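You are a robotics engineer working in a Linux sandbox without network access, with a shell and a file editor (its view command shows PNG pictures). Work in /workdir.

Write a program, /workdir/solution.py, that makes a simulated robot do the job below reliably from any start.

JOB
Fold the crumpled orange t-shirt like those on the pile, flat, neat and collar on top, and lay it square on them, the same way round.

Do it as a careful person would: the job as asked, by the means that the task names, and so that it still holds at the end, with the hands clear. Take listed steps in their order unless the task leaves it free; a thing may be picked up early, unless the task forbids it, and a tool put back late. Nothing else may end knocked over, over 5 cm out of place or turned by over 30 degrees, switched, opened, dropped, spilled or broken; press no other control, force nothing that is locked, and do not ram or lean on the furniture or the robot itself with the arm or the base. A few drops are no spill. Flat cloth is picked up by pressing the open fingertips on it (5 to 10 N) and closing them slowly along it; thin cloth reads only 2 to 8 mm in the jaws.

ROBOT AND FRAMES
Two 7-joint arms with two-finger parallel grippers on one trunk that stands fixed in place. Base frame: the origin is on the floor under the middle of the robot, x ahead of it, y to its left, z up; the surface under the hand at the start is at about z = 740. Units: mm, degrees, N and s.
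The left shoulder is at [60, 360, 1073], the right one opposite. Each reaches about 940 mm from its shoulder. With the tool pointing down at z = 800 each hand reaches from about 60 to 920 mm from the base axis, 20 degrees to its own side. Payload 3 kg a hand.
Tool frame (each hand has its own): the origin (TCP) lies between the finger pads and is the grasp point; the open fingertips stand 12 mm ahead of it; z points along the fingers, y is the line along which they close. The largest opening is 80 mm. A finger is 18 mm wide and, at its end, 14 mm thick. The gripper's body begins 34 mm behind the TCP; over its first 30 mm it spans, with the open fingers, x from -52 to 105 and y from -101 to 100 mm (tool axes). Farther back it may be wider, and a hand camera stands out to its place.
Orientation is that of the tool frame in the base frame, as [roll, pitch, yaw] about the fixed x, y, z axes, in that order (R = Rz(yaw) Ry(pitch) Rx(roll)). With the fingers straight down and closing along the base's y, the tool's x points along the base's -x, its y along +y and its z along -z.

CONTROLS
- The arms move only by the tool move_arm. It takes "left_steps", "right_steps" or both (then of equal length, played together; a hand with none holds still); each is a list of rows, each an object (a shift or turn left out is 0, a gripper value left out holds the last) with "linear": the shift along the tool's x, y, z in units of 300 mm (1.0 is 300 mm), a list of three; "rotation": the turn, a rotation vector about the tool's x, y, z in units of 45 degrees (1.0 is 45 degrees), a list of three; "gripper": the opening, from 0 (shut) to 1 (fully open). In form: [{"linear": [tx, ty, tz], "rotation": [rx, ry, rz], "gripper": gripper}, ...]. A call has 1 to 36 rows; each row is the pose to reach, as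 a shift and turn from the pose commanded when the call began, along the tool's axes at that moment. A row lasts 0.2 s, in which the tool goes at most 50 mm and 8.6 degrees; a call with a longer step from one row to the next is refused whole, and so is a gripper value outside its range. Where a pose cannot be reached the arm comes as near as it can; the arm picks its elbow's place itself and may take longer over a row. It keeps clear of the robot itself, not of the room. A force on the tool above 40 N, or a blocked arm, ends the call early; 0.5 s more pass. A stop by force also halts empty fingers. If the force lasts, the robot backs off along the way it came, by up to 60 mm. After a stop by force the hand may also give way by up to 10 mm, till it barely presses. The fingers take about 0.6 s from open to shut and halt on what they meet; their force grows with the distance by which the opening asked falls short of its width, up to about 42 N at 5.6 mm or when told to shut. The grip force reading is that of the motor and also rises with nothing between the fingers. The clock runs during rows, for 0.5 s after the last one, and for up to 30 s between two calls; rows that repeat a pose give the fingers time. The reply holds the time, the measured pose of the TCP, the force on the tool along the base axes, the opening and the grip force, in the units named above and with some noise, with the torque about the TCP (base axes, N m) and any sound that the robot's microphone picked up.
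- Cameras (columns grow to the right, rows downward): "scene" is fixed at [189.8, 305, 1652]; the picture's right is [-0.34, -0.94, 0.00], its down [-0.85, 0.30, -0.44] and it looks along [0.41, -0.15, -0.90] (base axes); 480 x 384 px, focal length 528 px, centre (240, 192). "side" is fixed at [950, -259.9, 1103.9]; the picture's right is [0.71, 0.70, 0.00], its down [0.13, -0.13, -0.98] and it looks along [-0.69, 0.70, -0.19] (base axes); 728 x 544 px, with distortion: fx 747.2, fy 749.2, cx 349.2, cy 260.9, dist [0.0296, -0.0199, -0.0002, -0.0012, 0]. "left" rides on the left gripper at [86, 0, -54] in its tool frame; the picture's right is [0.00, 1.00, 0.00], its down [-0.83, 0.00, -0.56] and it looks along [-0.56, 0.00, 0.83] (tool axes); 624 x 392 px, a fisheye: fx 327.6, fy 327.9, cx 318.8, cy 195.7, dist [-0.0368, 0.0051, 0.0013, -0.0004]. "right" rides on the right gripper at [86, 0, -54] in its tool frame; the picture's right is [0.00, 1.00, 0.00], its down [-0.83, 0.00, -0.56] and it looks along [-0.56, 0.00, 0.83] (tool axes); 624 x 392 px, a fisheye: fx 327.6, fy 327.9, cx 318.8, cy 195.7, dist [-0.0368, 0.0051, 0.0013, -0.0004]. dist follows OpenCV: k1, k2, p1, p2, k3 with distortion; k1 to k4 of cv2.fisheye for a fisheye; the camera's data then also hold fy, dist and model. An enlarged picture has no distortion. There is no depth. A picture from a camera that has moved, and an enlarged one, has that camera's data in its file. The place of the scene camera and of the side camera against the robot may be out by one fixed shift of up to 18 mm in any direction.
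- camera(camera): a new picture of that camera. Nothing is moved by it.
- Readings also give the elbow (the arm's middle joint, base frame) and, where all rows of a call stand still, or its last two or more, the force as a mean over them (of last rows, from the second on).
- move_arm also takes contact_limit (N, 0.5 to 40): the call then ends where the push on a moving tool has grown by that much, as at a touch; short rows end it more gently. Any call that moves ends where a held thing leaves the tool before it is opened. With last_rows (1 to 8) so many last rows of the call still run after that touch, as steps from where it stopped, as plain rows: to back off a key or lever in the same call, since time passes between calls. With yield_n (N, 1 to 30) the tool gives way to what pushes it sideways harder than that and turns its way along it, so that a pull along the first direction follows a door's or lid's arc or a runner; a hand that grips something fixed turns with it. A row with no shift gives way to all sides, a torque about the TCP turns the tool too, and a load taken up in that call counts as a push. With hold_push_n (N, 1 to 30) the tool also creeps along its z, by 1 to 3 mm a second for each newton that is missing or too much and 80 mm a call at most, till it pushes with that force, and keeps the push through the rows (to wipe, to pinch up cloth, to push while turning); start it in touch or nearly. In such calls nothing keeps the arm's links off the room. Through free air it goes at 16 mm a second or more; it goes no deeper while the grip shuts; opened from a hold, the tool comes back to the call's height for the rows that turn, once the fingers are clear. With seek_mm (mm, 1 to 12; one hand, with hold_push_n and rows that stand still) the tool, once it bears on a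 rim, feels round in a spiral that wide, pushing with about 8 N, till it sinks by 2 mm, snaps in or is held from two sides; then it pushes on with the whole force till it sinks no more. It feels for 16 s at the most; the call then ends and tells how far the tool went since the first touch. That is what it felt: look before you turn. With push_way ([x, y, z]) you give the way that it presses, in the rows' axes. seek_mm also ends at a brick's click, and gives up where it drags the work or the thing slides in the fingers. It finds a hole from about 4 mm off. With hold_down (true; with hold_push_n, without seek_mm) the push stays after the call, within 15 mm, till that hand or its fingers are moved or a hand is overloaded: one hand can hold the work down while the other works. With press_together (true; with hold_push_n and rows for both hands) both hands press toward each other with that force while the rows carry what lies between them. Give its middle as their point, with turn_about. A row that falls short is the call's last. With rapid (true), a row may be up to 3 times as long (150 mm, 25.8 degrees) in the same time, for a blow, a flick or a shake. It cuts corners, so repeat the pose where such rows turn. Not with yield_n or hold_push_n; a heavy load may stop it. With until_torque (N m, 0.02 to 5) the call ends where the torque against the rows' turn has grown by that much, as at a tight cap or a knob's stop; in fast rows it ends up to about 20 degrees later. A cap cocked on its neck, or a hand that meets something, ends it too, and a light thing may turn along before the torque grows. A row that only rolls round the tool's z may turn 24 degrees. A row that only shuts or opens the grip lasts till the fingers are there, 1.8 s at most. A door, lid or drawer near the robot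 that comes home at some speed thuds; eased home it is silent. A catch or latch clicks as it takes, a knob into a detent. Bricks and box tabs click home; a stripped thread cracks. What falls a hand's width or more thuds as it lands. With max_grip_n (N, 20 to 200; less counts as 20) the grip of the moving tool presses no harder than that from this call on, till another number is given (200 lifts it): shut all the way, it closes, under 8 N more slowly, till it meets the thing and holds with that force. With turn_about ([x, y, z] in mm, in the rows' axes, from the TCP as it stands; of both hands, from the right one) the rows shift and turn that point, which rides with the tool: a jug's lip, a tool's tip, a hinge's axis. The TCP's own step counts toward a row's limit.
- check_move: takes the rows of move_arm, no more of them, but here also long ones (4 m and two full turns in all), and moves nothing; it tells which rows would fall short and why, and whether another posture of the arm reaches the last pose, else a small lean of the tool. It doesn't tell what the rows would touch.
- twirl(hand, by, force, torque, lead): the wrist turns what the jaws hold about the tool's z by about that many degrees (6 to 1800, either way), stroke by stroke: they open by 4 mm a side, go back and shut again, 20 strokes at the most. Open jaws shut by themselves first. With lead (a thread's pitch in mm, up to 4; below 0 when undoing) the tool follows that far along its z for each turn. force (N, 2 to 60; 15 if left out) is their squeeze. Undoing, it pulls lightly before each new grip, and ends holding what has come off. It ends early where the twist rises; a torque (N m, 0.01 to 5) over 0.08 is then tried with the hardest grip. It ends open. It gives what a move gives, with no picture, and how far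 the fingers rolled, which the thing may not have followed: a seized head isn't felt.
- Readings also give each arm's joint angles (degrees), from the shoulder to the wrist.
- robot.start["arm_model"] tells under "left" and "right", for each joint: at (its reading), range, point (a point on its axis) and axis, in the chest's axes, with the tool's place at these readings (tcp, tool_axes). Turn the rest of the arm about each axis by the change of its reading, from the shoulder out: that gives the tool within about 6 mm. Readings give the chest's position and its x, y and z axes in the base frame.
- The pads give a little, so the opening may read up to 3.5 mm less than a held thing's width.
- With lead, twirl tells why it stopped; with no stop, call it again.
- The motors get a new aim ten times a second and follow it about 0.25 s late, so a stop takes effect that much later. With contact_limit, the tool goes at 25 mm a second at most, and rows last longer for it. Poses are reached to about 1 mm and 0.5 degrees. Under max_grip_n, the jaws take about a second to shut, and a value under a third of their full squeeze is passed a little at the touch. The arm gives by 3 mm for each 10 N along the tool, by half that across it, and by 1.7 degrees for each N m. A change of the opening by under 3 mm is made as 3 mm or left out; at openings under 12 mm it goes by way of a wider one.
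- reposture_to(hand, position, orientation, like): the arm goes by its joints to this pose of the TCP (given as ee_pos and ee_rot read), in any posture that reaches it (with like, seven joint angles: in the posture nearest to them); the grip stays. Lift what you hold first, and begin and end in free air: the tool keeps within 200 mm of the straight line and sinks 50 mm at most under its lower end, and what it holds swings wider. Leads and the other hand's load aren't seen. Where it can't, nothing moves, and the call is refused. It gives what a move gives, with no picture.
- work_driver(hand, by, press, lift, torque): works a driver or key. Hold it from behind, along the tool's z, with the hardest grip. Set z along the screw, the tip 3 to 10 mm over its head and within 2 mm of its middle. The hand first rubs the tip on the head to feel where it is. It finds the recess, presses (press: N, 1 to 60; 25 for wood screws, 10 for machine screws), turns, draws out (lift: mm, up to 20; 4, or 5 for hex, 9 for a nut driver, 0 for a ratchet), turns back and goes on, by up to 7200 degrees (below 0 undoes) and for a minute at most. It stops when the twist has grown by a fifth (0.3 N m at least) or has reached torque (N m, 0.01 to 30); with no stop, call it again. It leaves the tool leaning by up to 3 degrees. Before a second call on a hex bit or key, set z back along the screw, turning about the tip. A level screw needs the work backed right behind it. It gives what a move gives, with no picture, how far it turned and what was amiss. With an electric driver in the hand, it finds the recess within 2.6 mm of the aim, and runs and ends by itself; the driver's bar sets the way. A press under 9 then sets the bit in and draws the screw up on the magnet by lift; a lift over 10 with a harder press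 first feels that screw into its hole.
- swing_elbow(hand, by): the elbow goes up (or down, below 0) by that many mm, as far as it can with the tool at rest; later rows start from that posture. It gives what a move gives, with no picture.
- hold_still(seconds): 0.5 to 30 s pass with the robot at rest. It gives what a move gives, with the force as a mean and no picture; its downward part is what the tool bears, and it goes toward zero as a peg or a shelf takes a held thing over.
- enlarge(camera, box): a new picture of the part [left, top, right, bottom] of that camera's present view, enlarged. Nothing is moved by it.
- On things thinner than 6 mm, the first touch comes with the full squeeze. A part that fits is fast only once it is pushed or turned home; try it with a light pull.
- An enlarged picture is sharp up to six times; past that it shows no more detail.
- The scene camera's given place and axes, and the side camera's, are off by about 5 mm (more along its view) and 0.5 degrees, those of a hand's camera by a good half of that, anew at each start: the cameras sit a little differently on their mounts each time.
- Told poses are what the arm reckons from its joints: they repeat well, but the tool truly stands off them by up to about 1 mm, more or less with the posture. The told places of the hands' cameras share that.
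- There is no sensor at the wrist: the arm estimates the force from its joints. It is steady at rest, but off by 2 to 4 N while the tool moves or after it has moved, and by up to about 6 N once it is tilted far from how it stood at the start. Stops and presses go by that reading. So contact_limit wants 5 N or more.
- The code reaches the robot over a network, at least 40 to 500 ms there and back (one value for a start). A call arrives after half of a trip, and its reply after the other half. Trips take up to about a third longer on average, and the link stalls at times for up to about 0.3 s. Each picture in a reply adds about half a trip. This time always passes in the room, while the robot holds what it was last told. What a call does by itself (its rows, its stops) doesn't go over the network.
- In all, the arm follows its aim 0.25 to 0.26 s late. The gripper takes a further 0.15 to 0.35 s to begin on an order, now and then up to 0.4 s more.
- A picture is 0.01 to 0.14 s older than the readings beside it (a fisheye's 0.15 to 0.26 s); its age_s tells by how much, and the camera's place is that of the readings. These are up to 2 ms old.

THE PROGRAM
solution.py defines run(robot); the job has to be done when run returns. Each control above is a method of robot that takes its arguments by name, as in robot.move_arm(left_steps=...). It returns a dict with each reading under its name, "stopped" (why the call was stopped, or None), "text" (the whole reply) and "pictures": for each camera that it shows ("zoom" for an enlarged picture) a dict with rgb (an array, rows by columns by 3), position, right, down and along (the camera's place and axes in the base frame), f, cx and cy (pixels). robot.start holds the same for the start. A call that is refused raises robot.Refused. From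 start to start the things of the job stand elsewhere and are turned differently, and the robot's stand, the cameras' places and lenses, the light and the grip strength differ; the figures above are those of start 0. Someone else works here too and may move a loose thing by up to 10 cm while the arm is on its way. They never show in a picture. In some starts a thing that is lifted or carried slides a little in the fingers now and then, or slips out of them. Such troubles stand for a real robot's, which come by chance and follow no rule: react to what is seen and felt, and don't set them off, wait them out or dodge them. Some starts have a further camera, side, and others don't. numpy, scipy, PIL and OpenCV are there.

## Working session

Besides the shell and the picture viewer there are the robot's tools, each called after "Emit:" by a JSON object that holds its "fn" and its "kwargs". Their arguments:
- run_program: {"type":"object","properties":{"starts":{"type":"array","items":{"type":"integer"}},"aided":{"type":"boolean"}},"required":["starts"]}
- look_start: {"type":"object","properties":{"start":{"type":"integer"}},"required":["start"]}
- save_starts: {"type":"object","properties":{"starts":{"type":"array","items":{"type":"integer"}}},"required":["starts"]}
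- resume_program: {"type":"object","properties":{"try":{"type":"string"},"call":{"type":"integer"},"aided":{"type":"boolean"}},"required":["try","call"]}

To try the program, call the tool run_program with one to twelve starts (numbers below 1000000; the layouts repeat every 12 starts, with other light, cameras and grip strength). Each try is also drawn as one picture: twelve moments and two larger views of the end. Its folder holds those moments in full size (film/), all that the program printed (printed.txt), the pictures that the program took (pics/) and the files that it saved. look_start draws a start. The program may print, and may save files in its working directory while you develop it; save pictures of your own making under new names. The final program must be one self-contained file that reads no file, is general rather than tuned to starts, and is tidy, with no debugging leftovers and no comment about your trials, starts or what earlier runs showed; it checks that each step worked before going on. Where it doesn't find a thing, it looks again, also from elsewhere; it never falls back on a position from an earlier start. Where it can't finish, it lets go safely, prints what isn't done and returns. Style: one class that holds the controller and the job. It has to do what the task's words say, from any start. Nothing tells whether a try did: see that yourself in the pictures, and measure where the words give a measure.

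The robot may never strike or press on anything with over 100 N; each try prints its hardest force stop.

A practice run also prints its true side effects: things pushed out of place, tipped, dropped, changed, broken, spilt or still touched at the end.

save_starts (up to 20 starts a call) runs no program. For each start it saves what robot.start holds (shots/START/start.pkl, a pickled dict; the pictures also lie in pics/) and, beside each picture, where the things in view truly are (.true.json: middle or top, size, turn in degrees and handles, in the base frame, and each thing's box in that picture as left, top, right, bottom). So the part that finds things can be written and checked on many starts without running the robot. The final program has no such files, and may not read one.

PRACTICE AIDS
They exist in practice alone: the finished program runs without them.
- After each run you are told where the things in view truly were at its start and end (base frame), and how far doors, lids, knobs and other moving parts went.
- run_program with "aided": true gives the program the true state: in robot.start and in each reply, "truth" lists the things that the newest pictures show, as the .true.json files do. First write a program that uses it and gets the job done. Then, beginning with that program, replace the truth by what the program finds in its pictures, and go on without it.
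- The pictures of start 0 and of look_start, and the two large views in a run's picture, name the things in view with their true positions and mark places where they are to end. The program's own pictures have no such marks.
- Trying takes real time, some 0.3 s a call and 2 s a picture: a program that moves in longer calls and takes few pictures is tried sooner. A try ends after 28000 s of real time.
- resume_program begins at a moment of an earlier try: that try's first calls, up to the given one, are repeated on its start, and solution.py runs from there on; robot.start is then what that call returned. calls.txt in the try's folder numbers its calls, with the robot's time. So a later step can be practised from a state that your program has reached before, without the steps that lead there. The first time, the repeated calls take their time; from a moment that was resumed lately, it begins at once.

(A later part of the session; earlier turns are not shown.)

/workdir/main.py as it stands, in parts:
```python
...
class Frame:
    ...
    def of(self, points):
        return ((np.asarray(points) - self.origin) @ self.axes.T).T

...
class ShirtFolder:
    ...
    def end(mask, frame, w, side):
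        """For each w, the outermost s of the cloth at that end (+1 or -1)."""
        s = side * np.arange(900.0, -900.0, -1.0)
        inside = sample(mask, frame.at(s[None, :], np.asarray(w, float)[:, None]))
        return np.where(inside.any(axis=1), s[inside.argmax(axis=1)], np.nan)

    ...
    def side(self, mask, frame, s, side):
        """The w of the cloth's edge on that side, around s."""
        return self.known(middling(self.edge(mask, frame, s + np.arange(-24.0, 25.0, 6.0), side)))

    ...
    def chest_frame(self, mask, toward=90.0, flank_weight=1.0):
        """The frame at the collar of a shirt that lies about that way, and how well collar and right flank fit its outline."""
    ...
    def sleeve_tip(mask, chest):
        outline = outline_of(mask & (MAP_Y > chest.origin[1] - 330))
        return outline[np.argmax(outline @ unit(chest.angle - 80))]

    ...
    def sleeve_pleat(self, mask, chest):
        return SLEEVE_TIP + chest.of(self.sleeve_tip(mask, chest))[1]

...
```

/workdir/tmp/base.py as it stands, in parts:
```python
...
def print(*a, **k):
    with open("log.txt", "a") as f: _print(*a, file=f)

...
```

View /workdir/tmp/d.png

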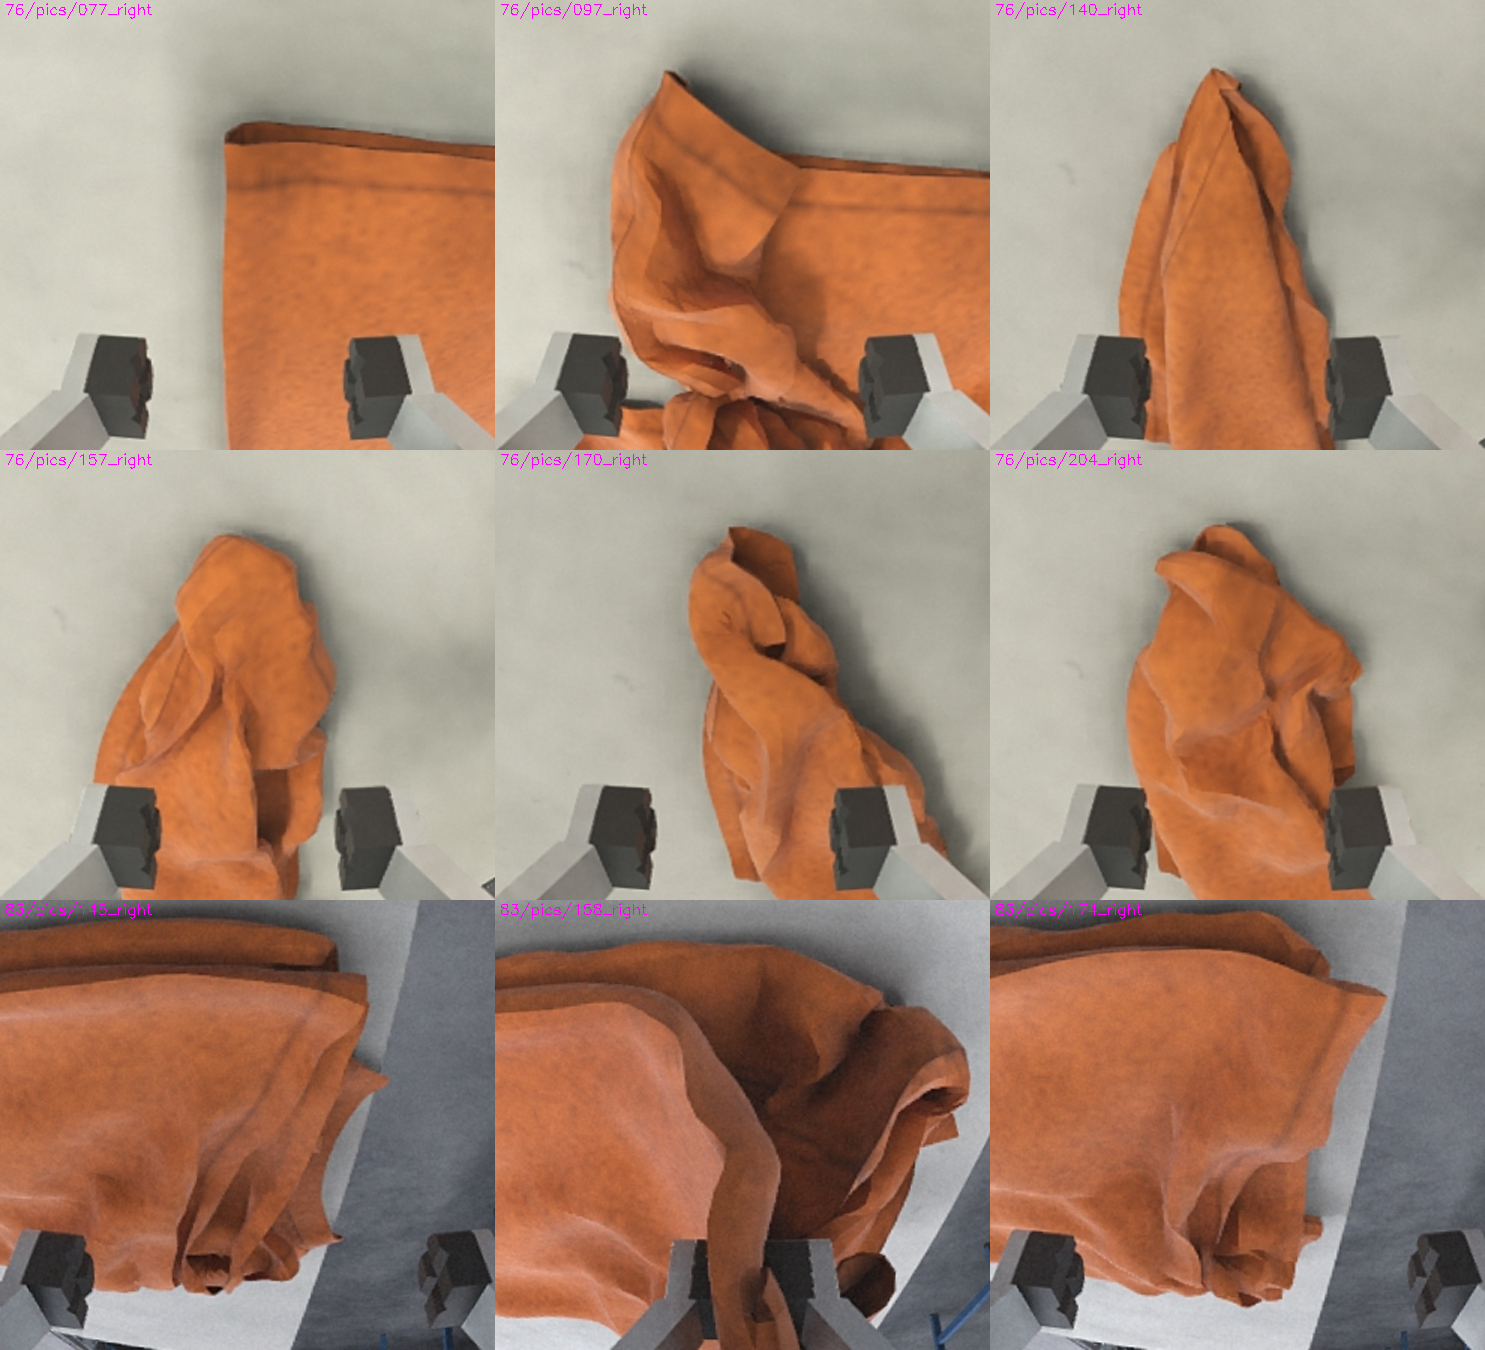

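View /workdir/tmp/c.png

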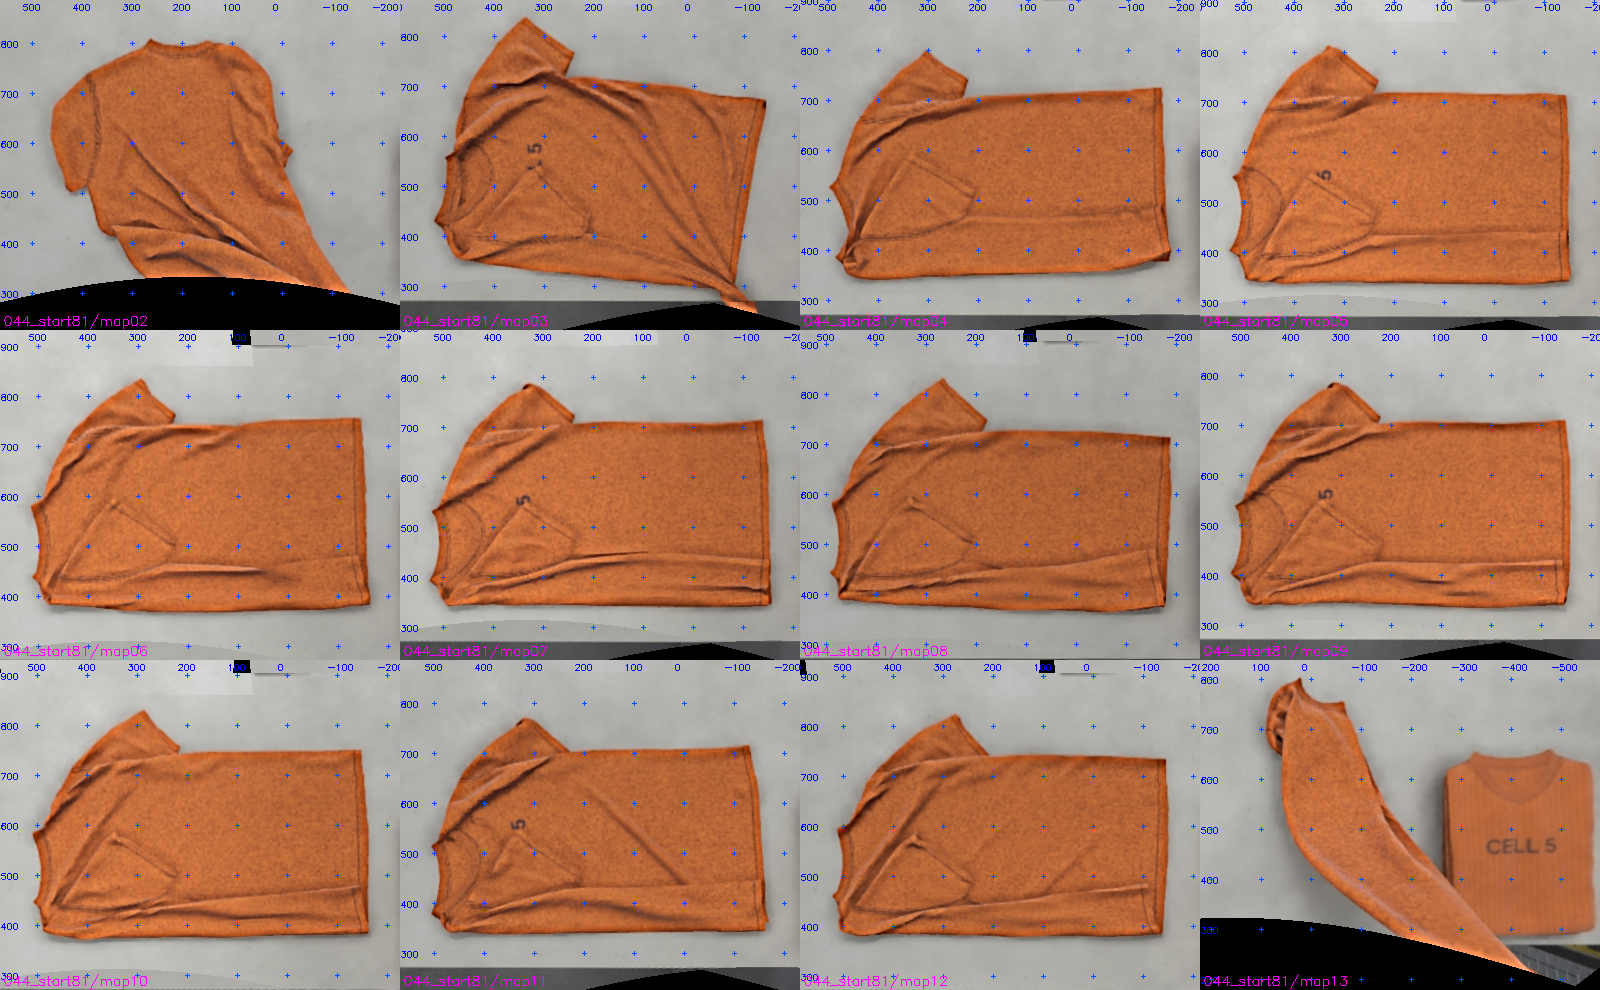

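```bash
cd /workdir && cat > tmp/pin.py <<'E'
import re,sys,glob
for r in sys.argv[1:]:
  for d in sorted(glob.glob(f'runs/{r}_start*'),key=lambda d:int(d.split('start')[1])):
    out=[];step=None;prev={'l':80,'r':80}
    for l in open(d+'/log.txt'):
        if l.startswith('STEP'):
            step=l.split()[1]
            if step in('fold_near_side','fold_far_side'): out.append('| '+step[5]+l.split()[2]+':')
        elif l.startswith('lay flaws'): out.append('-> w'+l.split('[')[1].split()[2]+' h'+l.split('[')[1].split()[3])
        elif l.startswith('  #'):
            o=dict(zip('lr',map(float,re.findall(r' o(-?[\d.]+) j',l))))
            for h in 'lr':
                if o[h]<15 and prev[h]>15 and step in('fold_near_side','fold_far_side','shake_out'): out.append(f'{h}{o[h]}')
            prev=o
        elif l.startswith('touch') and step=='fold_near_side': out.append(f'({prev["l"]},{prev["r"]})')
    print(d[5:],' '.join(out)[:420])
E
python tmp/pin.py 042 043 044; python - <<'E'
import glob,re
for f in sorted(glob.glob('runs/0[234]*_start*/log.txt')):
    if '022_start3' in f or '044_start76' in f or '044_start83' in f: continue
    step=None
    for l in open(f):
        if l.startswith('STEP'): step=l.split()[1]
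        if 'passed its limit' in l and f>'runs/024': print(f[5:-8],step,re.sub(r' j\[.*?\]','',l.strip())[:135])
E
```

```text
042_start48 l2.3 r3.2 l5.5 | n0: l3.6 r3.2 r3.8 (3.5,3.6) -> w1. h0.6 | n1: l3.8 r3.6 (3.6,3.6) | n2: l3.5 r3.2 r3.8 (3.4,3.8) -> w0.6 h0.6 | f3: l5.2 r3.9
042_start49 l4.8 r3.4 l4.2 | n0: l3.6 r7.0 (3.6,3.6) -> w0.5 h0.2 | f1: l4.2 r2.4 | n1: l2.7 r3.9 l7.8 (4.2,3.7) | n2: l5.4 r8.3 (3.4,3.7) -> w0.5 h0.2 | f3: l4.6 r4.1
042_start50 l2.5 r3.6 l4.7 | n0: l4.0 r7.9 (4.0,3.2) -> w1.5 h0.7 | n1: l4.7 r3.6 (4.3,3.2) | n2: l3.2 r4.0 l4.0 (4.0,4.0) -> w1.4 h0.1 | f3: l4.3 r2.2
042_start51 l2.2 r3.8 l8.4 | n0: l7.4 r3.6 (3.4,3.6) -> w0.1 h0.6 | f1: l4.4 r4.4
042_start52 l4.9 r3.8 l4.9 | n0: l4.2 r3.4 (4.2,3.4) -> w0.1 h0.2 | f1: l4.6 r3.8
042_start53 l3.8 r3.4 l3.8 | n0: l4.6 r3.4 (3.1,3.4) | n1: l3.8 r7.3 (3.8,3.4) -> w0.2 h0.4 | f2: l4.0 r2.5
042_start54 l0.0 r3.3 l4.4 l3.3 | n0: l4.1 r4.8 (4.1,4.4) -> w1. h0.1 | n1: l3.7 r3.3 (3.3,3.0) | n2: l3.7 r3.3 (3.3,3.3) -> w0.3 h0.3 | f3: l4.8 r3.3 -> w1. h7.8 | n3: l5.9 r4.8 (3.3,4.8) | n4: l3.7 r3.7 (3.7,3.7) -> w0.5 h0. | f5: l3.0 r3.7
042_start55 l4.9 r4.6 l8.4 | n0: l3.8 r7.0 (3.5,3.5) -> w0.1 h0.6 | f1: l4.3 r4.3
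042_start56 l4.4 r4.6 l8.8 | n0: l3.2 r4.0 l4.0 (4.0,4.0) -> w0.6 h0.1 | f1: l4.4 r4.4 | n1: l2.8 r4.4 l4.8 (4.2,4.0) | n2: l3.4 r3.6 (3.4,3.6) -> w0.5 h0.1 | f3: l4.2 r2.6 | n3: l4.8 r4.6 (4.2,4.4) | n4: l3.6 r5.0 (3.6,4.8) -> w1. h0.2 | f5: l5.6 r2.8
042_start57 l0.8 r3.2 l4.0 l4.5 | n0: l8.5 r3.8 (3.5,3.8) -> w0.5 h0.1 | f1: l5.0 r2.8
042_start58 l3.7 r3.1 l7.1 | n0: l3.4 r3.1 r3.4 (3.1,3.4) -> w0.3 h0.6 | f1: l4.1 r4.1
042_start59 l14.9 r3.1 l3.6 | n0: l3.6 r3.4 (3.6,3.4) -> w0.1 h0.4 | f1: l4.0 r3.6
043_start60 r14.8 l4.2 l8.0 | n0: l3.4 r8.7 (3.4,3.4) -> w0.3 h0.2 | f1: l4.2 r3.4
043_start61 l4.1 r3.5 l8.3 | n0: l8.1 r3.5 (3.5,3.5) -> w0.3 h0.3 | f1: l4.6 r2.3
043_start62 l2.7 r4.2 l4.2 | n0: l3.4 r8.0 (3.4,3.4) -> w0.2 h0.7 | f1: l4.6 r4.2
043_start63 l2.2 r3.6 l4.3 | n0: l3.6 r3.6 (3.6,3.4) -> w1.2 h0.7 | n1: l3.8 r4.8 (3.6,4.6) | n2: l3.4 r8.9 (3.4,3.6) -> w1. h0.4 | f3: l4.6 r2.4
043_start64 l3.6 r3.1 l7.6 | n0: l3.6 r3.6 (3.6,3.4) -> w0. h0.4 | f1: l5.0 r4.2 | n1: l2.8 r4.8 l8.1 (4.5,4.5) | n2: l3.6 r3.4 (3.6,3.4) -> w0.8 h0.3 | f3: l3.9 r2.5
043_start65 l4.3 r3.1 l7.7 | n0: l3.6 r4.6 (3.6,4.3) -> w0.9 h0.5 | f1: l3.6 r4.6
043_start66 l6.4 r3.2 l7.5 | n0: l3.5 r8.3 (3.4,3.4) -> w1. h1. | n1: l8.3 r4.2 (3.9,4.0) | n2: l3.6 r3.6 (3.6,3.6) -> w0.1 h0.6 | f3: l4.5 r4.5
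043_start67 l4.0 r3.2 l5.8 | n0: l3.6 r7.6 (3.6,3.6) -> w0.1 h0.2 | f1: l3.6 r2.9
043_start68 l7.4 r7.4 l7.4 | n0: l4.9 r3.8 (4.5,3.8) -> w0.5 h0.2 | f1: l4.5 r2.5 | n1: l3.8 r5.2 (3.4,4.9) | n2: l8.3 r7.9 (4.0,3.8) -> w0.5 h0.3 | f3: l3.8 r2.7 | n3: l7.9 r6.5 (4.1,5.9) | n4: l7.4 r4.0 (3.4,3.8) -> w0.1 h0.3 | f5: l5.0 r2.5
043_start69 l1.8 r8.3 | n0: l3.6 r3.6 (3.6,3.5) -> w0.5 h0.2 | f1: l4.2 r5.0
043_start70 l8.8 r3.1 l8.8 | n0: l5.1 r3.5 (3.5,3.3) -> w0.1 h0.4 | f1: l3.7 r4.6
043_start71 l4.3 r2.7 l6.8 | n0: l3.5 r3.5 (3.5,3.5) -> w0.6 h0.3 | n1: l4.1 r4.3 (4.1,4.1) | n2: l4.1 r7.3 (3.8,3.5) -> w0.1 h0.4 | f3: l5.1 r4.9
044_start72 l4.4 r4.0 l4.8 | n0: l3.5 r6.2 (3.3,3.5) -> w0.3 h0.1 | f1: l4.6 r4.6
044_start73 l5.5 r4.6 l4.6 | n0: l3.5 r3.5 (3.5,3.5) -> w1. h0.6 | n1: l6.1 r6.4 (5.8,3.5) | n2: l3.5 r3.5 (3.5,3.5) -> w0.1 h0.4 | f3: l6.1 r5.2
044_start74 l3.6 r3.4 l3.9 | n0: l3.9 r5.0 (3.9,3.4) -> w0.8 h0.7 | f1: l4.2 r2.5 | n1: l5.0 r4.2 (4.2,4.2) | n2: l3.1 r8.7 l4.2 (4.2,3.4) -> w1.5 h0.4 | n3: l4.8 r3.4 (4.5,3.4) | n4: l8.7 r3.9 (3.6,3.6) -> w0.3 h0.2 | f5: l4.8 r3.4
044_start75 l5.2 r3.2 l4.4 | n0: l3.8 r3.4 (3.6,3.4) -> w0.1 h0.2 | f1: l4.2 r3.0
044_start76 l6.1 r7.2 l4.6 | n0: l3.8 r4.6 (3.8,4.2) -> w0.1 h0.4 | f1: l4.6 r2.7 | n0: l2.7 r8.4 l4.6
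044_start77 l7.3 r2.9 l3.8 | n0: l3.6 r3.9 (3.6,3.8) -> w0.3 h0.1 | f1: l4.4 r2.5
044_start78 l2.3 r3.4 l4.4 | n0: l3.9 r3.9 (3.6,3.9) -> w0.3 h0.3 | f1: l4.2 r2.3 | n1: l2.9 r7.0 l3.9 (3.9,3.9) | n2: l3.4 r7.8 (3.4,3.9) -> w1. h0.2 | f3: l4.9 r2.9
044_start79 l0.2 r3.4 l3.8 l4.2 | n0: l3.4 r3.5 (3.4,3.4) -> w0.4 h0.4 | f1: l4.2 r2.4
044_start80 l5.4 r3.6 l4.3 | n0: l3.6 r4.0 (3.6,4.0) -> w0.5 h0.7 | f1: l3.6 r1.4 | n1: l4.0 r4.3 (3.6,4.0) | n2: l6.8 r4.0 (3.2,3.6) -> w0.3 h1.6 | n3: l5.0 r3.6 (4.7,3.6) | n4: l4.3 r4.0 (4.3,4.0) -> w0.5 h0.8 | f5: l6.1 r2.2 | n5: l5.0 r4.0 (5.0,4.0) | n6: l8.6 r7.6 (4.0,4.0) -> w0.8 h0.4 | f7: l4.0 r2.2
044_start81 l3.2 r3.5 l3.5 | n0: l3.2 r3.2 l4.3 r3.2 r4.3 (4.3,4.3) -> w2.9 h1.2 | n1: l4.1 r3.5 (4.1,3.5) | n2: l3.2 r5.1 l4.1 (4.1,3.2) -> w3. h0.3 | n3: l4.6 r7.6 (4.3,3.5) | n4: l3.5 r3.2 r5.9 (3.5,5.4) -> w2.4 h1.2 | n5: l3.8 r3.8 (3.8,3.8) | n6: l3.5 r6.5 (3.5,3.2) -> w2.5 h0.3 | n7: l3.8 r8.1 (3.8,3.5) | n8: l4.6 r3.5 (4.6,3.2) | n0: l3.5 r4.1 (3.2,4.1) -> w2.7 h2.3 | n1: l2.4 r5.7 l3.2 l7.0 (3.5,5.4) | n2: l3.5 r2.4 r3.8
044_start82 l4.8 r4.6 l6.2 | n0: l5.8 r4.1 (3.7,3.9) -> w0.3 h0.2 | f1: l4.6 r2.8
044_start83 l3.4 r3.5 l4.8 | n0: l3.4 r3.4 (3.2,3.2) -> w0.1 h0.4 | f1: l4.9 r2.5
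024_start34 fold_in_half #19 t=47.1 (211) l[567,158,755] F[-2,0,0] o47.9 r[341,151,755] F[1,-1,0] o48.0 !! ['stopped in row 9 (right hand): the force on the too
026_start10 lay_on_pile #52 t=126.3 (206) l[531,21,792] F[2,1,0] o0.0 r[531,-199,798] F[-1,2,-1] o0.0 !! ['stopped in row 1 (left hand): the force on the tool 
028_start24 lay_on_pile #53 t=136.9 (297) l[528,17,790] F[2,-1,-1] o21.1 r[532,-203,791] F[0,0,3] o20.0 !! ['stopped in row 1 (left hand): the force on the too
029_start11 lay_on_pile #213 t=402.6 (3312) l[481,380,1290] F[-1,-2,1] o80.1 r[535,-249,764] F[0,1,3] o80.1 !! ['stopped in row 13 (right hand): the force on t
029_start11 lay_on_pile #222 t=417.9 (3352) l[481,380,1290] F[-2,-3,0] o80.1 r[539,-333,763] F[0,0,2] o80.1 !! ['stopped in row 12 (right hand): the force on t
029_start11 lay_on_pile #231 t=433.0 (3381) l[481,380,1290] F[-2,-2,-1] o80.1 r[542,-389,762] F[-1,0,3] o80.1 !! ['stopped in row 10 (right hand): the force on
029_start5 lay_on_pile #216 t=429.7 (3431) l[519,379,1293] F[1,0,4] o80.1 r[644,-251,767] F[0,0,5] o80.1 !! ['stopped in row 24 (right hand): the force on the
034_start0 lay_on_pile #238 t=490.5 (3103) l[464,92,978] F[2,-1,0] o79.6 r[466,-36,1017] F[-1,-3,-1] o79.7 !! ['stopped in row 14 (left hand): the force on th
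034_start0 lay_on_pile #240 t=492.1 (3104) l[468,105,971] F[2,1,-2] o79.6 r[470,-23,1009] F[-1,-3,-1] o79.7 !! ['stopped in row 3 (left hand): the force on th
034_start0 lay_on_pile #242 t=494.0 (3106) l[477,122,969] F[2,-1,-1] o79.6 r[471,-3,1013] F[0,-1,-1] o79.7 !! ['stopped in row 3 (right hand): the force on th
034_start10 lay_on_pile #170 t=288.7 (2392) l[458,84,982] F[3,2,2] o80.0 r[466,-39,920] F[-1,2,-1] o80.0 !! ['stopped in row 11 (left hand): the force on the t
034_start10 lay_on_pile #172 t=291.6 (2396) l[465,94,992] F[2,1,2] o80.0 r[466,-17,930] F[0,1,0] o80.0 !! ['stopped in row 3 (left hand): the force on the tool
035_start1 lay_on_pile #156 t=287.9 (2536) l[478,376,1291] F[0,1,0] o79.4 r[537,-338,763] F[0,3,1] o79.8 !! ['stopped in row 19 (right hand): the force on the
035_start2 lay_on_pile #176 t=370.4 (3140) l[481,381,1292] F[2,3,1] o79.9 r[532,-270,758] F[0,0,-1] o79.9 !! ['stopped in row 14 (right hand): the force on th
035_start5 lay_on_pile #178 t=319.7 (2755) l[516,379,1291] F[2,0,0] o79.8 r[640,-229,755] F[-1,2,3] o80.1 !! ['stopped in row 21 (right hand): the force on th
036_start1 lay_on_pile #206 t=372.8 (3009) l[479,380,1290] F[-1,1,-1] o80.1 r[533,-243,765] F[-1,1,-1] o80.1 !! ['stopped in row 9 (right hand): the force on 
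036_start2 lay_on_pile #174 t=362.0 (2730) l[478,380,1290] F[1,2,2] o79.9 r[532,-177,762] F[1,-2,0] o79.9 !! ['stopped in row 8 (right hand): the force on the
036_start6 lay_on_pile #182 t=323.5 (2680) l[517,379,1291] F[-3,-1,0] o80.1 r[642,-215,769] F[0,-1,0] o79.8 !! ['stopped in row 21 (right hand): the force on 
037_start10 take_tip #131 t=267.8 (2385) l[496,637,1291] F[2,-2,-1] o79.6 r[298,177,753] F[0,1,1] o33.4 !! ['stopped in row 1 (right hand): the force on the
037_start13 take_tip #157 t=309.7 (2458) l[550,282,1292] F[-2,0,0] o79.9 r[537,-274,764] F[0,1,1] o79.8 !! ['stopped in row 20 (right hand): the force on th
037_start18 take_tip #117 t=264.4 (2405) l[588,332,1291] F[1,1,2] o80.0 r[517,-180,752] F[0,0,1] o4.7 !! ['stopped in row 1 (right hand): the force on the t
042_start49 lay_on_pile #296 t=549.1 (5673) l[480,380,1292] F[1,2,-2] o80.1 r[540,-266,765] F[-2,1,0] o79.7 !! ['stopped in row 19 (right hand): the force on t
042_start53 take_tip #201 t=418.1 (4741) l[590,324,1292] F[-1,0,0] o79.5 r[642,-328,774] F[-1,3,6] o80.0 !! ['stopped in row 2 (right hand): the force on th
042_start54 lay_on_pile #332 t=607.0 (6202) l[522,380,1292] F[-1,0,0] o79.5 r[634,-288,772] F[-1,1,4] o79.9 !! ['stopped in row 33 (right hand): the force on t
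042_start59 lay_on_pile #253 t=446.0 (5274) l[480,380,1292] F[0,-1,1] o80.0 r[523,-223,766] F[1,0,2] o79.6 !! ['stopped in row 14 (right hand): the force on th
```

```bash
cd /workdir; python tmp/pin.py 022 029 034 035 036 037 038 | grep -E '[lr](2\.[6-9]|3\.[012]) ' | sed 's/| f[0-9]: l[0-9.]* r[0-9.]*//g' | cut -c1-210 | grep -E 'n[0-9]:[^|(]*[lr](2\.[0-9]|3\.[012]) ' | head -40; cat > tmp/pleat.py <<'E'
import re,sys,glob,cv2,numpy as np
sys.path.insert(0,'.')
from main import *
from multiprocessing import Pool
f=ShirtFolder.__new__(ShirtFolder)
def job(d):
    rows=[];k=0;pend=None
    for l in open(d+'/log.txt'):
        if l.startswith('map'): k=int(l.split()[1])
        elif l.startswith('STEP fold_near_side') and 'False' in l:
            m=cv2.imread(f'{d}/map{k:02d}.png',-1)[...,3]==255
            c,a,b=f.chest_frame(m); t=c.of(f.sleeve_tip(m,c))
            pend=f'{d[5:]} m{k} n{l.split()[2]} collar {a:.2f} flank {b:.2f} pleat {f.sleeve_pleat(m,c):.0f} tip_s {t[0]:.0f} top {f.end(m,c,[-152],1)[0]:.0f} tipx {f.sleeve_tip(m,c)[0]:.0f}'
        elif l.startswith('lay flaws') and pend:
            m=cv2.imread(f'{d}/map{k:02d}.png',-1)[...,3]==255
            c,a,b=f.chest_frame(m)
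            rows.append(pend+f' -> w {f.side(m,c,-90,1)-139:.0f} '+l[10:].strip()); pend=None
    return rows
ds=[d for r in sys.argv[1:] for d in sorted(glob.glob(f'runs/{r}_start*'))]
with Pool(6) as p:
    rows=sum(p.map(job,ds),[])
for r in sorted(rows,key=lambda r:float(r.split('pleat ')[1].split()[0])): print(r)
E
timeout 200 python tmp/pleat.py 042 043 044
```

```text
029_start0 | n0: l4.1 r4.8 -> w1.4 h0.1 | n1: l4.6 r4.1 | n2: l3.1 r3.4 l3.7 -> w2.3 h0.7 | n3: l4.4 r3.6 | n4: l4.2 r4.1 -> w1.1 h0.2 
029_start11 | n0: l3.6 r3.2 r5.3 -> w1.4 h0.2 | n1: l5.1 r4.2 | n2: l5.4 r4.2 -> w0.8 h0.1 
034_start0 | n0: l3.6 r2.6 r4.2 -> w0.5 h2.9 | n1: l4.4 r4.1 | n2: l4.2 r4.1 -> w0.3 h0.3 
034_start1 | n0: l3.8 r2.8 r3.5 -> w1.6 h0.4 | n1: l3.5 r3.5 | n2: l4.5 r3.8 -> w0.5 h0.1 
034_start4 | n0: l4.2 r4.6 -> w0.7 h0.5  | n1: l4.2 r4.0 | n2: l2.9 r3.8 l4.8 -> w0.9 h0.4  | n3: l3.4 r4.6 | n4: l4.2 r3.8
034_start6 | n0: l4.2 r2.9 r4.4 -> w0.3 h0.1  | n1: l3.9 r3.9 | n2: l4.7 r3.9 -> w0.5 h0.3  | n3: l3.4 r3.1 r5.5 | n4: l4.4 r3.9
035_start6 | n0: l3.4 r8.3 (3.4,3.6) -> w0.3 h0.4  | n1: l3.9 r2.9 r4.2 (3.6,3.9) | n2: l3.4 r3.9 (3.4,3.6) -> w0.3 h0.1 
035_start10 | n0: l3.4 r3.6 (3.4,3.6) -> w7.3 h0.2 | n1: l4.0 r3.6 (3.8,3.4) | n2: l3.2 r8.0 l3.6 (3.6,3.6) -> w1.9 h0.2 | n3: l3.6 r4.8 (3.6,4.8) | n4: l3.6 r4.0 (3.4,3.8) -> w0.5 h0.2 
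037_start3 l3.8 r5.5 l0.0 | n0: l3.6 r2.9 r4.3 (3.4,3.8) -> w0.5 h0.2
037_start5 l4.5 r3.6 l0.0 r0.0 | n0: l3.9 r4.5 (3.6,3.9) | n1: l3.3 r2.7 r3.3 (3.3,3.3) -> w0.2 h0.7 | n2: l3.6 r2.4 r3.3 (3.6,3.3) | n3: l3.3 r3.6 (3.3,3.6)
044_start81 m18 n0 collar 0.34 flank 0.58 pleat -9 tip_s -174 top -42 tipx 752 -> w -30 [1.4 1.5 2.7 2.3 0.4 3.1 0. ]
042_start48 m3 n0 collar 0.87 flank 0.71 pleat -8 tip_s -171 top -40 tipx 802 -> w 11 [0.7 0.3 1.  0.6 0.4 0.2 0.1]
042_start49 m6 n2 collar 0.62 flank 0.71 pleat -8 tip_s -180 top -38 tipx 824 -> w -6 [ 0.7  0.2  0.5  0.2  0.5  0.4 -0.1]
042_start54 m5 n2 collar 0.95 flank 0.85 pleat -8 tip_s -184 top -37 tipx 916 -> w 3 [0.4 0.4 0.3 0.3 0.2 0.2 0.1]
044_start82 m3 n0 collar 0.91 flank 0.82 pleat -8 tip_s -174 top -39 tipx 796 -> w -3 [ 0.2  0.3  0.3  0.2  0.2  0.3 -0. ]
044_start83 m3 n0 collar 0.88 flank 0.77 pleat -8 tip_s -180 top -40 tipx 860 -> w -1 [ 0.6  0.3  0.1  0.4  0.1  0.4 -0. ]
042_start49 m3 n0 collar 0.85 flank 0.88 pleat -7 tip_s -175 top -40 tipx 858 -> w 5 [ 0.4  0.3  0.5  0.2  0.4  0.2 -0.2]
044_start73 m3 n0 collar 0.95 flank 0.73 pleat -7 tip_s -177 top -40 tipx 864 -> w 11 [ 0.2  0.4  1.   0.6  0.3  0.3 -0.2]
044_start79 m3 n0 collar 0.68 flank 0.91 pleat -7 tip_s -173 top -40 tipx 850 -> w 4 [ 0.4  0.2  0.4  0.4  0.2  0.3 -0. ]
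044_start81 m3 n0 collar 0.44 flank 0.67 pleat -6 tip_s -193 top -42 tipx 836 -> w -32 [1.4 0.8 2.9 1.2 0.1 0.  0.6]
042_start52 m3 n0 collar 0.82 flank 0.83 pleat -4 tip_s -167 top -40 tipx 856 -> w 1 [ 0.2  0.4  0.1  0.2  0.2  0.3 -0. ]
042_start54 m3 n0 collar 0.85 flank 0.76 pleat -4 tip_s -172 top -37 tipx 896 -> w 11 [ 0.4  0.2  1.   0.1  0.3  0.4 -0.1]
042_start56 m3 n0 collar 0.77 flank 0.77 pleat -4 tip_s -165 top -40 tipx 864 -> w 7 [0.5 0.6 0.6 0.1 0.3 0.2 0.4]
042_start56 m9 n4 collar 0.64 flank 0.73 pleat -4 tip_s -176 top -37 tipx 848 -> w -11 [0.7 0.6 1.  0.2 0.2 0.4 0.2]
042_start58 m3 n0 collar 0.88 flank 0.76 pleat -4 tip_s -171 top -40 tipx 782 -> w 3 [ 0.4  0.3  0.3  0.6  0.3  0.3 -0.1]
043_start60 m3 n0 collar 0.89 flank 0.80 pleat -4 tip_s -172 top -39 tipx 802 -> w 3 [0.1 0.4 0.3 0.2 0.4 0.8 0.1]
043_start66 m3 n0 collar 0.80 flank 0.82 pleat -4 tip_s -169 top -40 tipx 874 -> w 11 [ 0.3  0.4  1.   1.   0.2  0.2 -0. ]
043_start66 m5 n2 collar 0.95 flank 0.87 pleat -4 tip_s -180 top -39 tipx 890 -> w 1 [0.3 0.6 0.1 0.6 0.5 0.  0.2]
043_start67 m3 n0 collar 0.84 flank 0.82 pleat -4 tip_s -167 top -42 tipx 816 -> w -1 [ 0.3  0.2  0.1  0.2  0.4  0.8 -0. ]
043_start70 m3 n0 collar 0.80 flank 0.79 pleat -4 tip_s -167 top -40 tipx 782 -> w 1 [ 0.4  0.2  0.1  0.4  0.1  0.4 -0.2]
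043_start71 m3 n0 collar 0.86 flank 0.82 pleat -4 tip_s -171 top -42 tipx 846 -> w -7 [ 1.1  0.2  0.6  0.3  0.2  0.4 -0.2]
044_start72 m3 n0 collar 0.90 flank 0.79 pleat -4 tip_s -166 top -39 tipx 800 -> w -3 [ 0.5  0.3  0.3  0.1  0.   0.2 -0.2]
044_start74 m3 n0 collar 0.84 flank 0.80 pleat -4 tip_s -174 top -39 tipx 862 -> w 9 [ 0.2  0.3  0.8  0.7  0.1  0.1 -0. ]
044_start75 m3 n0 collar 0.84 flank 0.84 pleat -4 tip_s -172 top -37 tipx 866 -> w -1 [ 0.2  0.3  0.1  0.2  0.2  0.4 -0. ]
044_start76 m3 n0 collar 0.83 flank 0.78 pleat -4 tip_s -171 top -40 tipx 874 -> w 1 [0.2 0.3 0.1 0.4 0.2 0.4 0. ]
044_start77 m3 n0 collar 0.83 flank 0.83 pleat -4 tip_s -172 top -39 tipx 892 -> w 3 [ 0.3  0.1  0.3  0.1  0.3  0.  -0.2]
044_start78 m6 n2 collar 0.56 flank 0.93 pleat -4 tip_s -173 top -40 tipx 840 -> w -11 [0.6 0.7 1.  0.2 0.4 0.1 0.2]
042_start50 m3 n0 collar 0.92 flank 0.77 pleat -3 tip_s -175 top -40 tipx 856 -> w 17 [ 0.2  0.3  1.5  0.7  0.2  0.1 -0.2]
042_start51 m3 n0 collar 0.79 flank 0.78 pleat -3 tip_s -175 top -40 tipx 868 -> w -1 [ 0.3  0.2  0.1  0.6  0.5  0.2 -0.1]
042_start56 m6 n2 collar 0.65 flank 0.89 pleat -3 tip_s -179 top -40 tipx 838 -> w 5 [0.2 0.5 0.5 0.1 0.3 0.4 0.4]
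042_start57 m3 n0 collar 0.80 flank 0.85 pleat -3 tip_s -177 top -40 tipx 844 -> w 5 [ 0.3  0.2  0.5  0.1  0.2  0.4 -0.1]
043_start61 m3 n0 collar 0.95 flank 0.78 pleat -3 tip_s -173 top -38 tipx 860 -> w 3 [ 0.3  0.5  0.3  0.3  0.5  0.2 -0.2]
043_start63 m3 n0 collar 0.88 flank 0.84 pleat -3 tip_s -175 top -38 tipx 882 -> w 13 [ 0.3  0.4  1.2  0.7  0.2  0.1 -0. ]
043_start64 m3 n0 collar 0.78 flank 0.80 pleat -3 tip_s -177 top -40 tipx 870 -> w 0 [0.2 0.6 0.  0.4 0.2 0.6 0.4]
043_start64 m6 n2 collar 0.69 flank 0.87 pleat -3 tip_s -177 top -40 tipx 842 -> w -9 [0.4 0.5 0.8 0.3 0.4 0.2 0.5]
043_start71 m5 n2 collar 0.42 flank 0.84 pleat -3 tip_s -179 top -36 tipx 836 -> w 1 [0.6 0.8 0.1 0.4 0.5 0.2 0.6]
044_start74 m6 n2 collar 0.92 flank 0.87 pleat -3 tip_s -178 top -37 tipx 836 -> w -16 [0.9 0.3 1.5 0.4 0.5 0.2 0. ]
044_start80 m6 n2 collar 0.81 flank 0.87 pleat -3 tip_s -179 top -40 tipx 862 -> w 3 [0.5 0.7 0.3 1.6 0.5 0.8 0.4]
042_start54 m8 n4 collar 0.84 flank 0.85 pleat -1 tip_s -177 top -38 tipx 868 -> w 5 [0.5 0.7 0.5 0.  0.2 0.4 0.2]
043_start68 m9 n4 collar 0.85 flank 0.85 pleat -1 tip_s -179 top -37 tipx 878 -> w 1 [0.5 0.8 0.1 0.3 0.2 0.5 0.6]
043_start69 m4 n0 collar 0.85 flank 0.77 pleat -1 tip_s -175 top -40 tipx 848 -> w -5 [0.5 0.5 0.5 0.2 0.2 0.4 0.4]
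043_start62 m3 n0 collar 0.76 flank 0.84 pleat 0 tip_s -173 top -43 tipx 850 -> w 2 [0.7 0.6 0.2 0.7 0.2 0.1 0.3]
043_start63 m5 n2 collar 0.95 flank 0.83 pleat 0 tip_s -170 top -37 tipx 908 -> w 11 [0.2 0.5 1.  0.4 0.8 0.5 0.4]
044_start73 m5 n2 collar 0.95 flank 0.87 pleat 0 tip_s -182 top -37 tipx 844 -> w 1 [0.3 0.6 0.1 0.4 0.4 0.3 0.4]
044_start78 m3 n0 collar 0.92 flank 0.81 pleat 0 tip_s -169 top -39 tipx 886 -> w 3 [0.3 0.3 0.3 0.3 0.1 0.  0.3]
044_start74 m8 n4 collar 0.81 flank 0.75 pleat 1 tip_s -187 top -41 tipx 844 -> w 3 [0.3 0.6 0.3 0.2 0.3 0.2 0.2]
044_start80 m11 n6 collar 0.80 flank 0.76 pleat 1 tip_s -177 top -33 tipx 866 -> w -9 [0.6 0.7 0.8 0.4 0.7 0.5 0.1]
042_start48 m5 n2 collar 0.93 flank 0.84 pleat 4 tip_s -180 top -38 tipx 790 -> w -7 [0.9 0.4 0.6 0.6 0.3 0.3 0.1]
042_start50 m5 n2 collar 0.88 flank 0.82 pleat 4 tip_s -182 top -37 tipx 840 -> w -15 [0.7 0.6 1.4 0.1 0.6 0.3 0. ]
043_start68 m6 n2 collar 0.93 flank 0.84 pleat 4 tip_s -172 top -37 tipx 896 -> w 5 [0.2 0.5 0.5 0.3 0.2 0.4 0.2]
044_start80 m3 n0 collar 0.90 flank 0.76 pleat 4 tip_s -182 top -37 tipx 886 -> w 5 [0.3 0.4 0.5 0.7 0.6 0.8 0.2]
042_start55 m3 n0 collar 0.82 flank 0.70 pleat 8 tip_s -155 top -41 tipx 828 -> w -1 [ 0.4  0.4  0.1  0.6  0.   0.2 -0.2]
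043_start65 m3 n0 collar 0.65 flank 0.78 pleat 8 tip_s -162 top -42 tipx 870 -> w -10 [0.4 0.5 0.9 0.5 0.1 0.  0.3]
042_start59 m3 n0 collar 0.78 flank 0.72 pleat 10 tip_s -188 top -40 tipx 846 -> w 1 [ 0.5  0.2  0.1  0.4  0.2  0.3 -0.1]
043_start68 m3 n0 collar 0.85 flank 0.69 pleat 12 tip_s -171 top -41 tipx 886 -> w -5 [0.3 0.3 0.5 0.2 0.4 0.2 0.2]
042_start53 m4 n1 collar 0.85 flank 0.70 pleat 16 tip_s -204 top -36 tipx 876 -> w -2 [0.3 0.6 0.2 0.4 0.6 0.3 0.2]
044_start80 m8 n4 collar 0.90 flank 0.57 pleat 16 tip_s -186 top -39 tipx 876 -> w 6 [0.7 0.6 0.5 0.8 0.5 0.1 0.3]
044_start81 m7 n4 collar 0.69 flank 0.43 pleat 18 tip_s -178 top -38 tipx 786 -> w -26 [0.8 1.1 2.4 1.2 0.4 0.3 0.7]
044_start81 m5 n2 collar 0.92 flank 0.49 pleat 23 tip_s -183 top -38 tipx 812 -> w -33 [1.1 1.  3.  0.3 0.5 0.2 0.3]
044_start81 m9 n6 collar 0.69 flank 0.40 pleat 25 tip_s -178 top -36 tipx 784 -> w -27 [1.2 1.  2.5 0.3 0.2 0.7 0.4]
```

```bash
cd /workdir && python tmp/final.py 044 72,73,74,75,77,78,79,80,82 5 0.85 || cat tmp/final.py; grep -B12 -A3 'SETBACK an arm' runs/044_start81/log.txt | cut -c1-300; grep -E '^(table|draw|work)' runs/044_start83/log.txt runs/044_start73/log.txt | uniq | cut -c1-100; grep -h -A3 'STEP fold_in_half' runs/044_start83/log.txt runs/044_start73/log.txt | cut -c1-150
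```

```text
  #430 t=880.3 (5783) l[457,449,757] F[0,1,7] o3.5 j[6,151,7,-74] r[579,-16,764] F[0,0,0] o54.3 j[21,108,34,-54]
  #431 t=882.2 (5797) l[457,449,758] F[0,1,2] o3.5 j[6,151,7,-74] r[579,-16,756] F[0,0,2] o54.3 j[21,107,33,-54]
  #432 t=883.0 (5803) l[457,449,758] F[0,2,2] o3.5 j[6,151,7,-74] r[580,-16,755] F[-1,-1,8] o54.3 j[20,107,33,-54]
  #433 t=885.4 (5820) l[457,449,758] F[0,2,2] o3.5 j[6,151,7,-74] r[580,-15,755] F[0,-1,9] o25.1 j[20,107,33,-54]
  #434 t=886.4 (5827) l[457,449,758] F[0,2,2] o3.5 j[6,151,7,-74] r[580,-15,755] F[0,0,10] o3.8 j[21,107,33,-54]
swing
  #435 t=887.5 (5835) l[457,449,758] F[0,1,2] o3.5 j[6,151,7,-74] r[580,-15,755] F[0,0,8] o3.8 j[13,108,31,-60] !! ['right hand SHORT: row 1']
  #436 t=888.6 (5844) l[457,449,796] F[-1,2,-1] o3.5 j[13,154,13,-78] r[579,-17,790] F[0,0,0] o3.5 j[15,110,34,-61]
swing
  #437 t=889.5 (5849) l[457,449,796] F[-2,2,-1] o3.5 j[13,154,13,-78] r[579,-16,790] F[-1,0,1] o3.5 j[15,110,34,-61] !! ['right hand SHORT: row 1']
  #438 t=890.7 (5858) l[499,450,880] F[0,2,-3] o3.5 j[20,148,28,-86] r[607,-33,870] F[0,1,1] o3.5 j[17,108,43,-64]
  #439 t=895.9 (5900) l[952,436,1297] F[-3,-31,-6] o3.5 j[17,49,19,-87] r[896,-194,1216] F[3,31,4] o3.5 j[13,48,53,-76]
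SETBACK an arm could not follow its way
  #440 t=897.8 (5924) l[952,436,1297] F[-1,2,0] o40.5 j[18,49,19,-87] r[899,-212,1213] F[0,0,0] o3.5 j[12,49,53,-76]
  #441 t=900.3 (5936) l[949,455,1377] F[-2,3,-1] o40.5 j[4,24,15,-94] r[899,-212,1213] F[0,0,0] o3.5 j[12,49,53,-76]
STEP open_out 3 False
runs/044_start83/log.txt:table 320.0 368.0 -924.0
runs/044_start83/log.txt:work [ 530.  -270.9]
runs/044_start83/log.txt:draw 35.7 50.0 0.0
runs/044_start83/log.txt:work [ 530.  -270.9]
runs/044_start73/log.txt:table 318.0 478.0 -1048.0
runs/044_start73/log.txt:work [ 530. -212.]
runs/044_start73/log.txt:draw 95 50.0 0.0
runs/044_start73/log.txt:work [ 530. -212.]
STEP fold_in_half 1 True
packet [ 538.4 -277.1] 90.6 676.0 276.5 0.5
corners [  -7. -103.] [  0. 110.]
corners [ 652. -110.] [657. 113.]
--
STEP fold_in_half 3 True
packet [ 530.  -220.9] 91.0 689.0 277.6 0.1
corners [  -5. -109.] [  2. 106.]
corners [ 661. -119.] [668. 109.]
```

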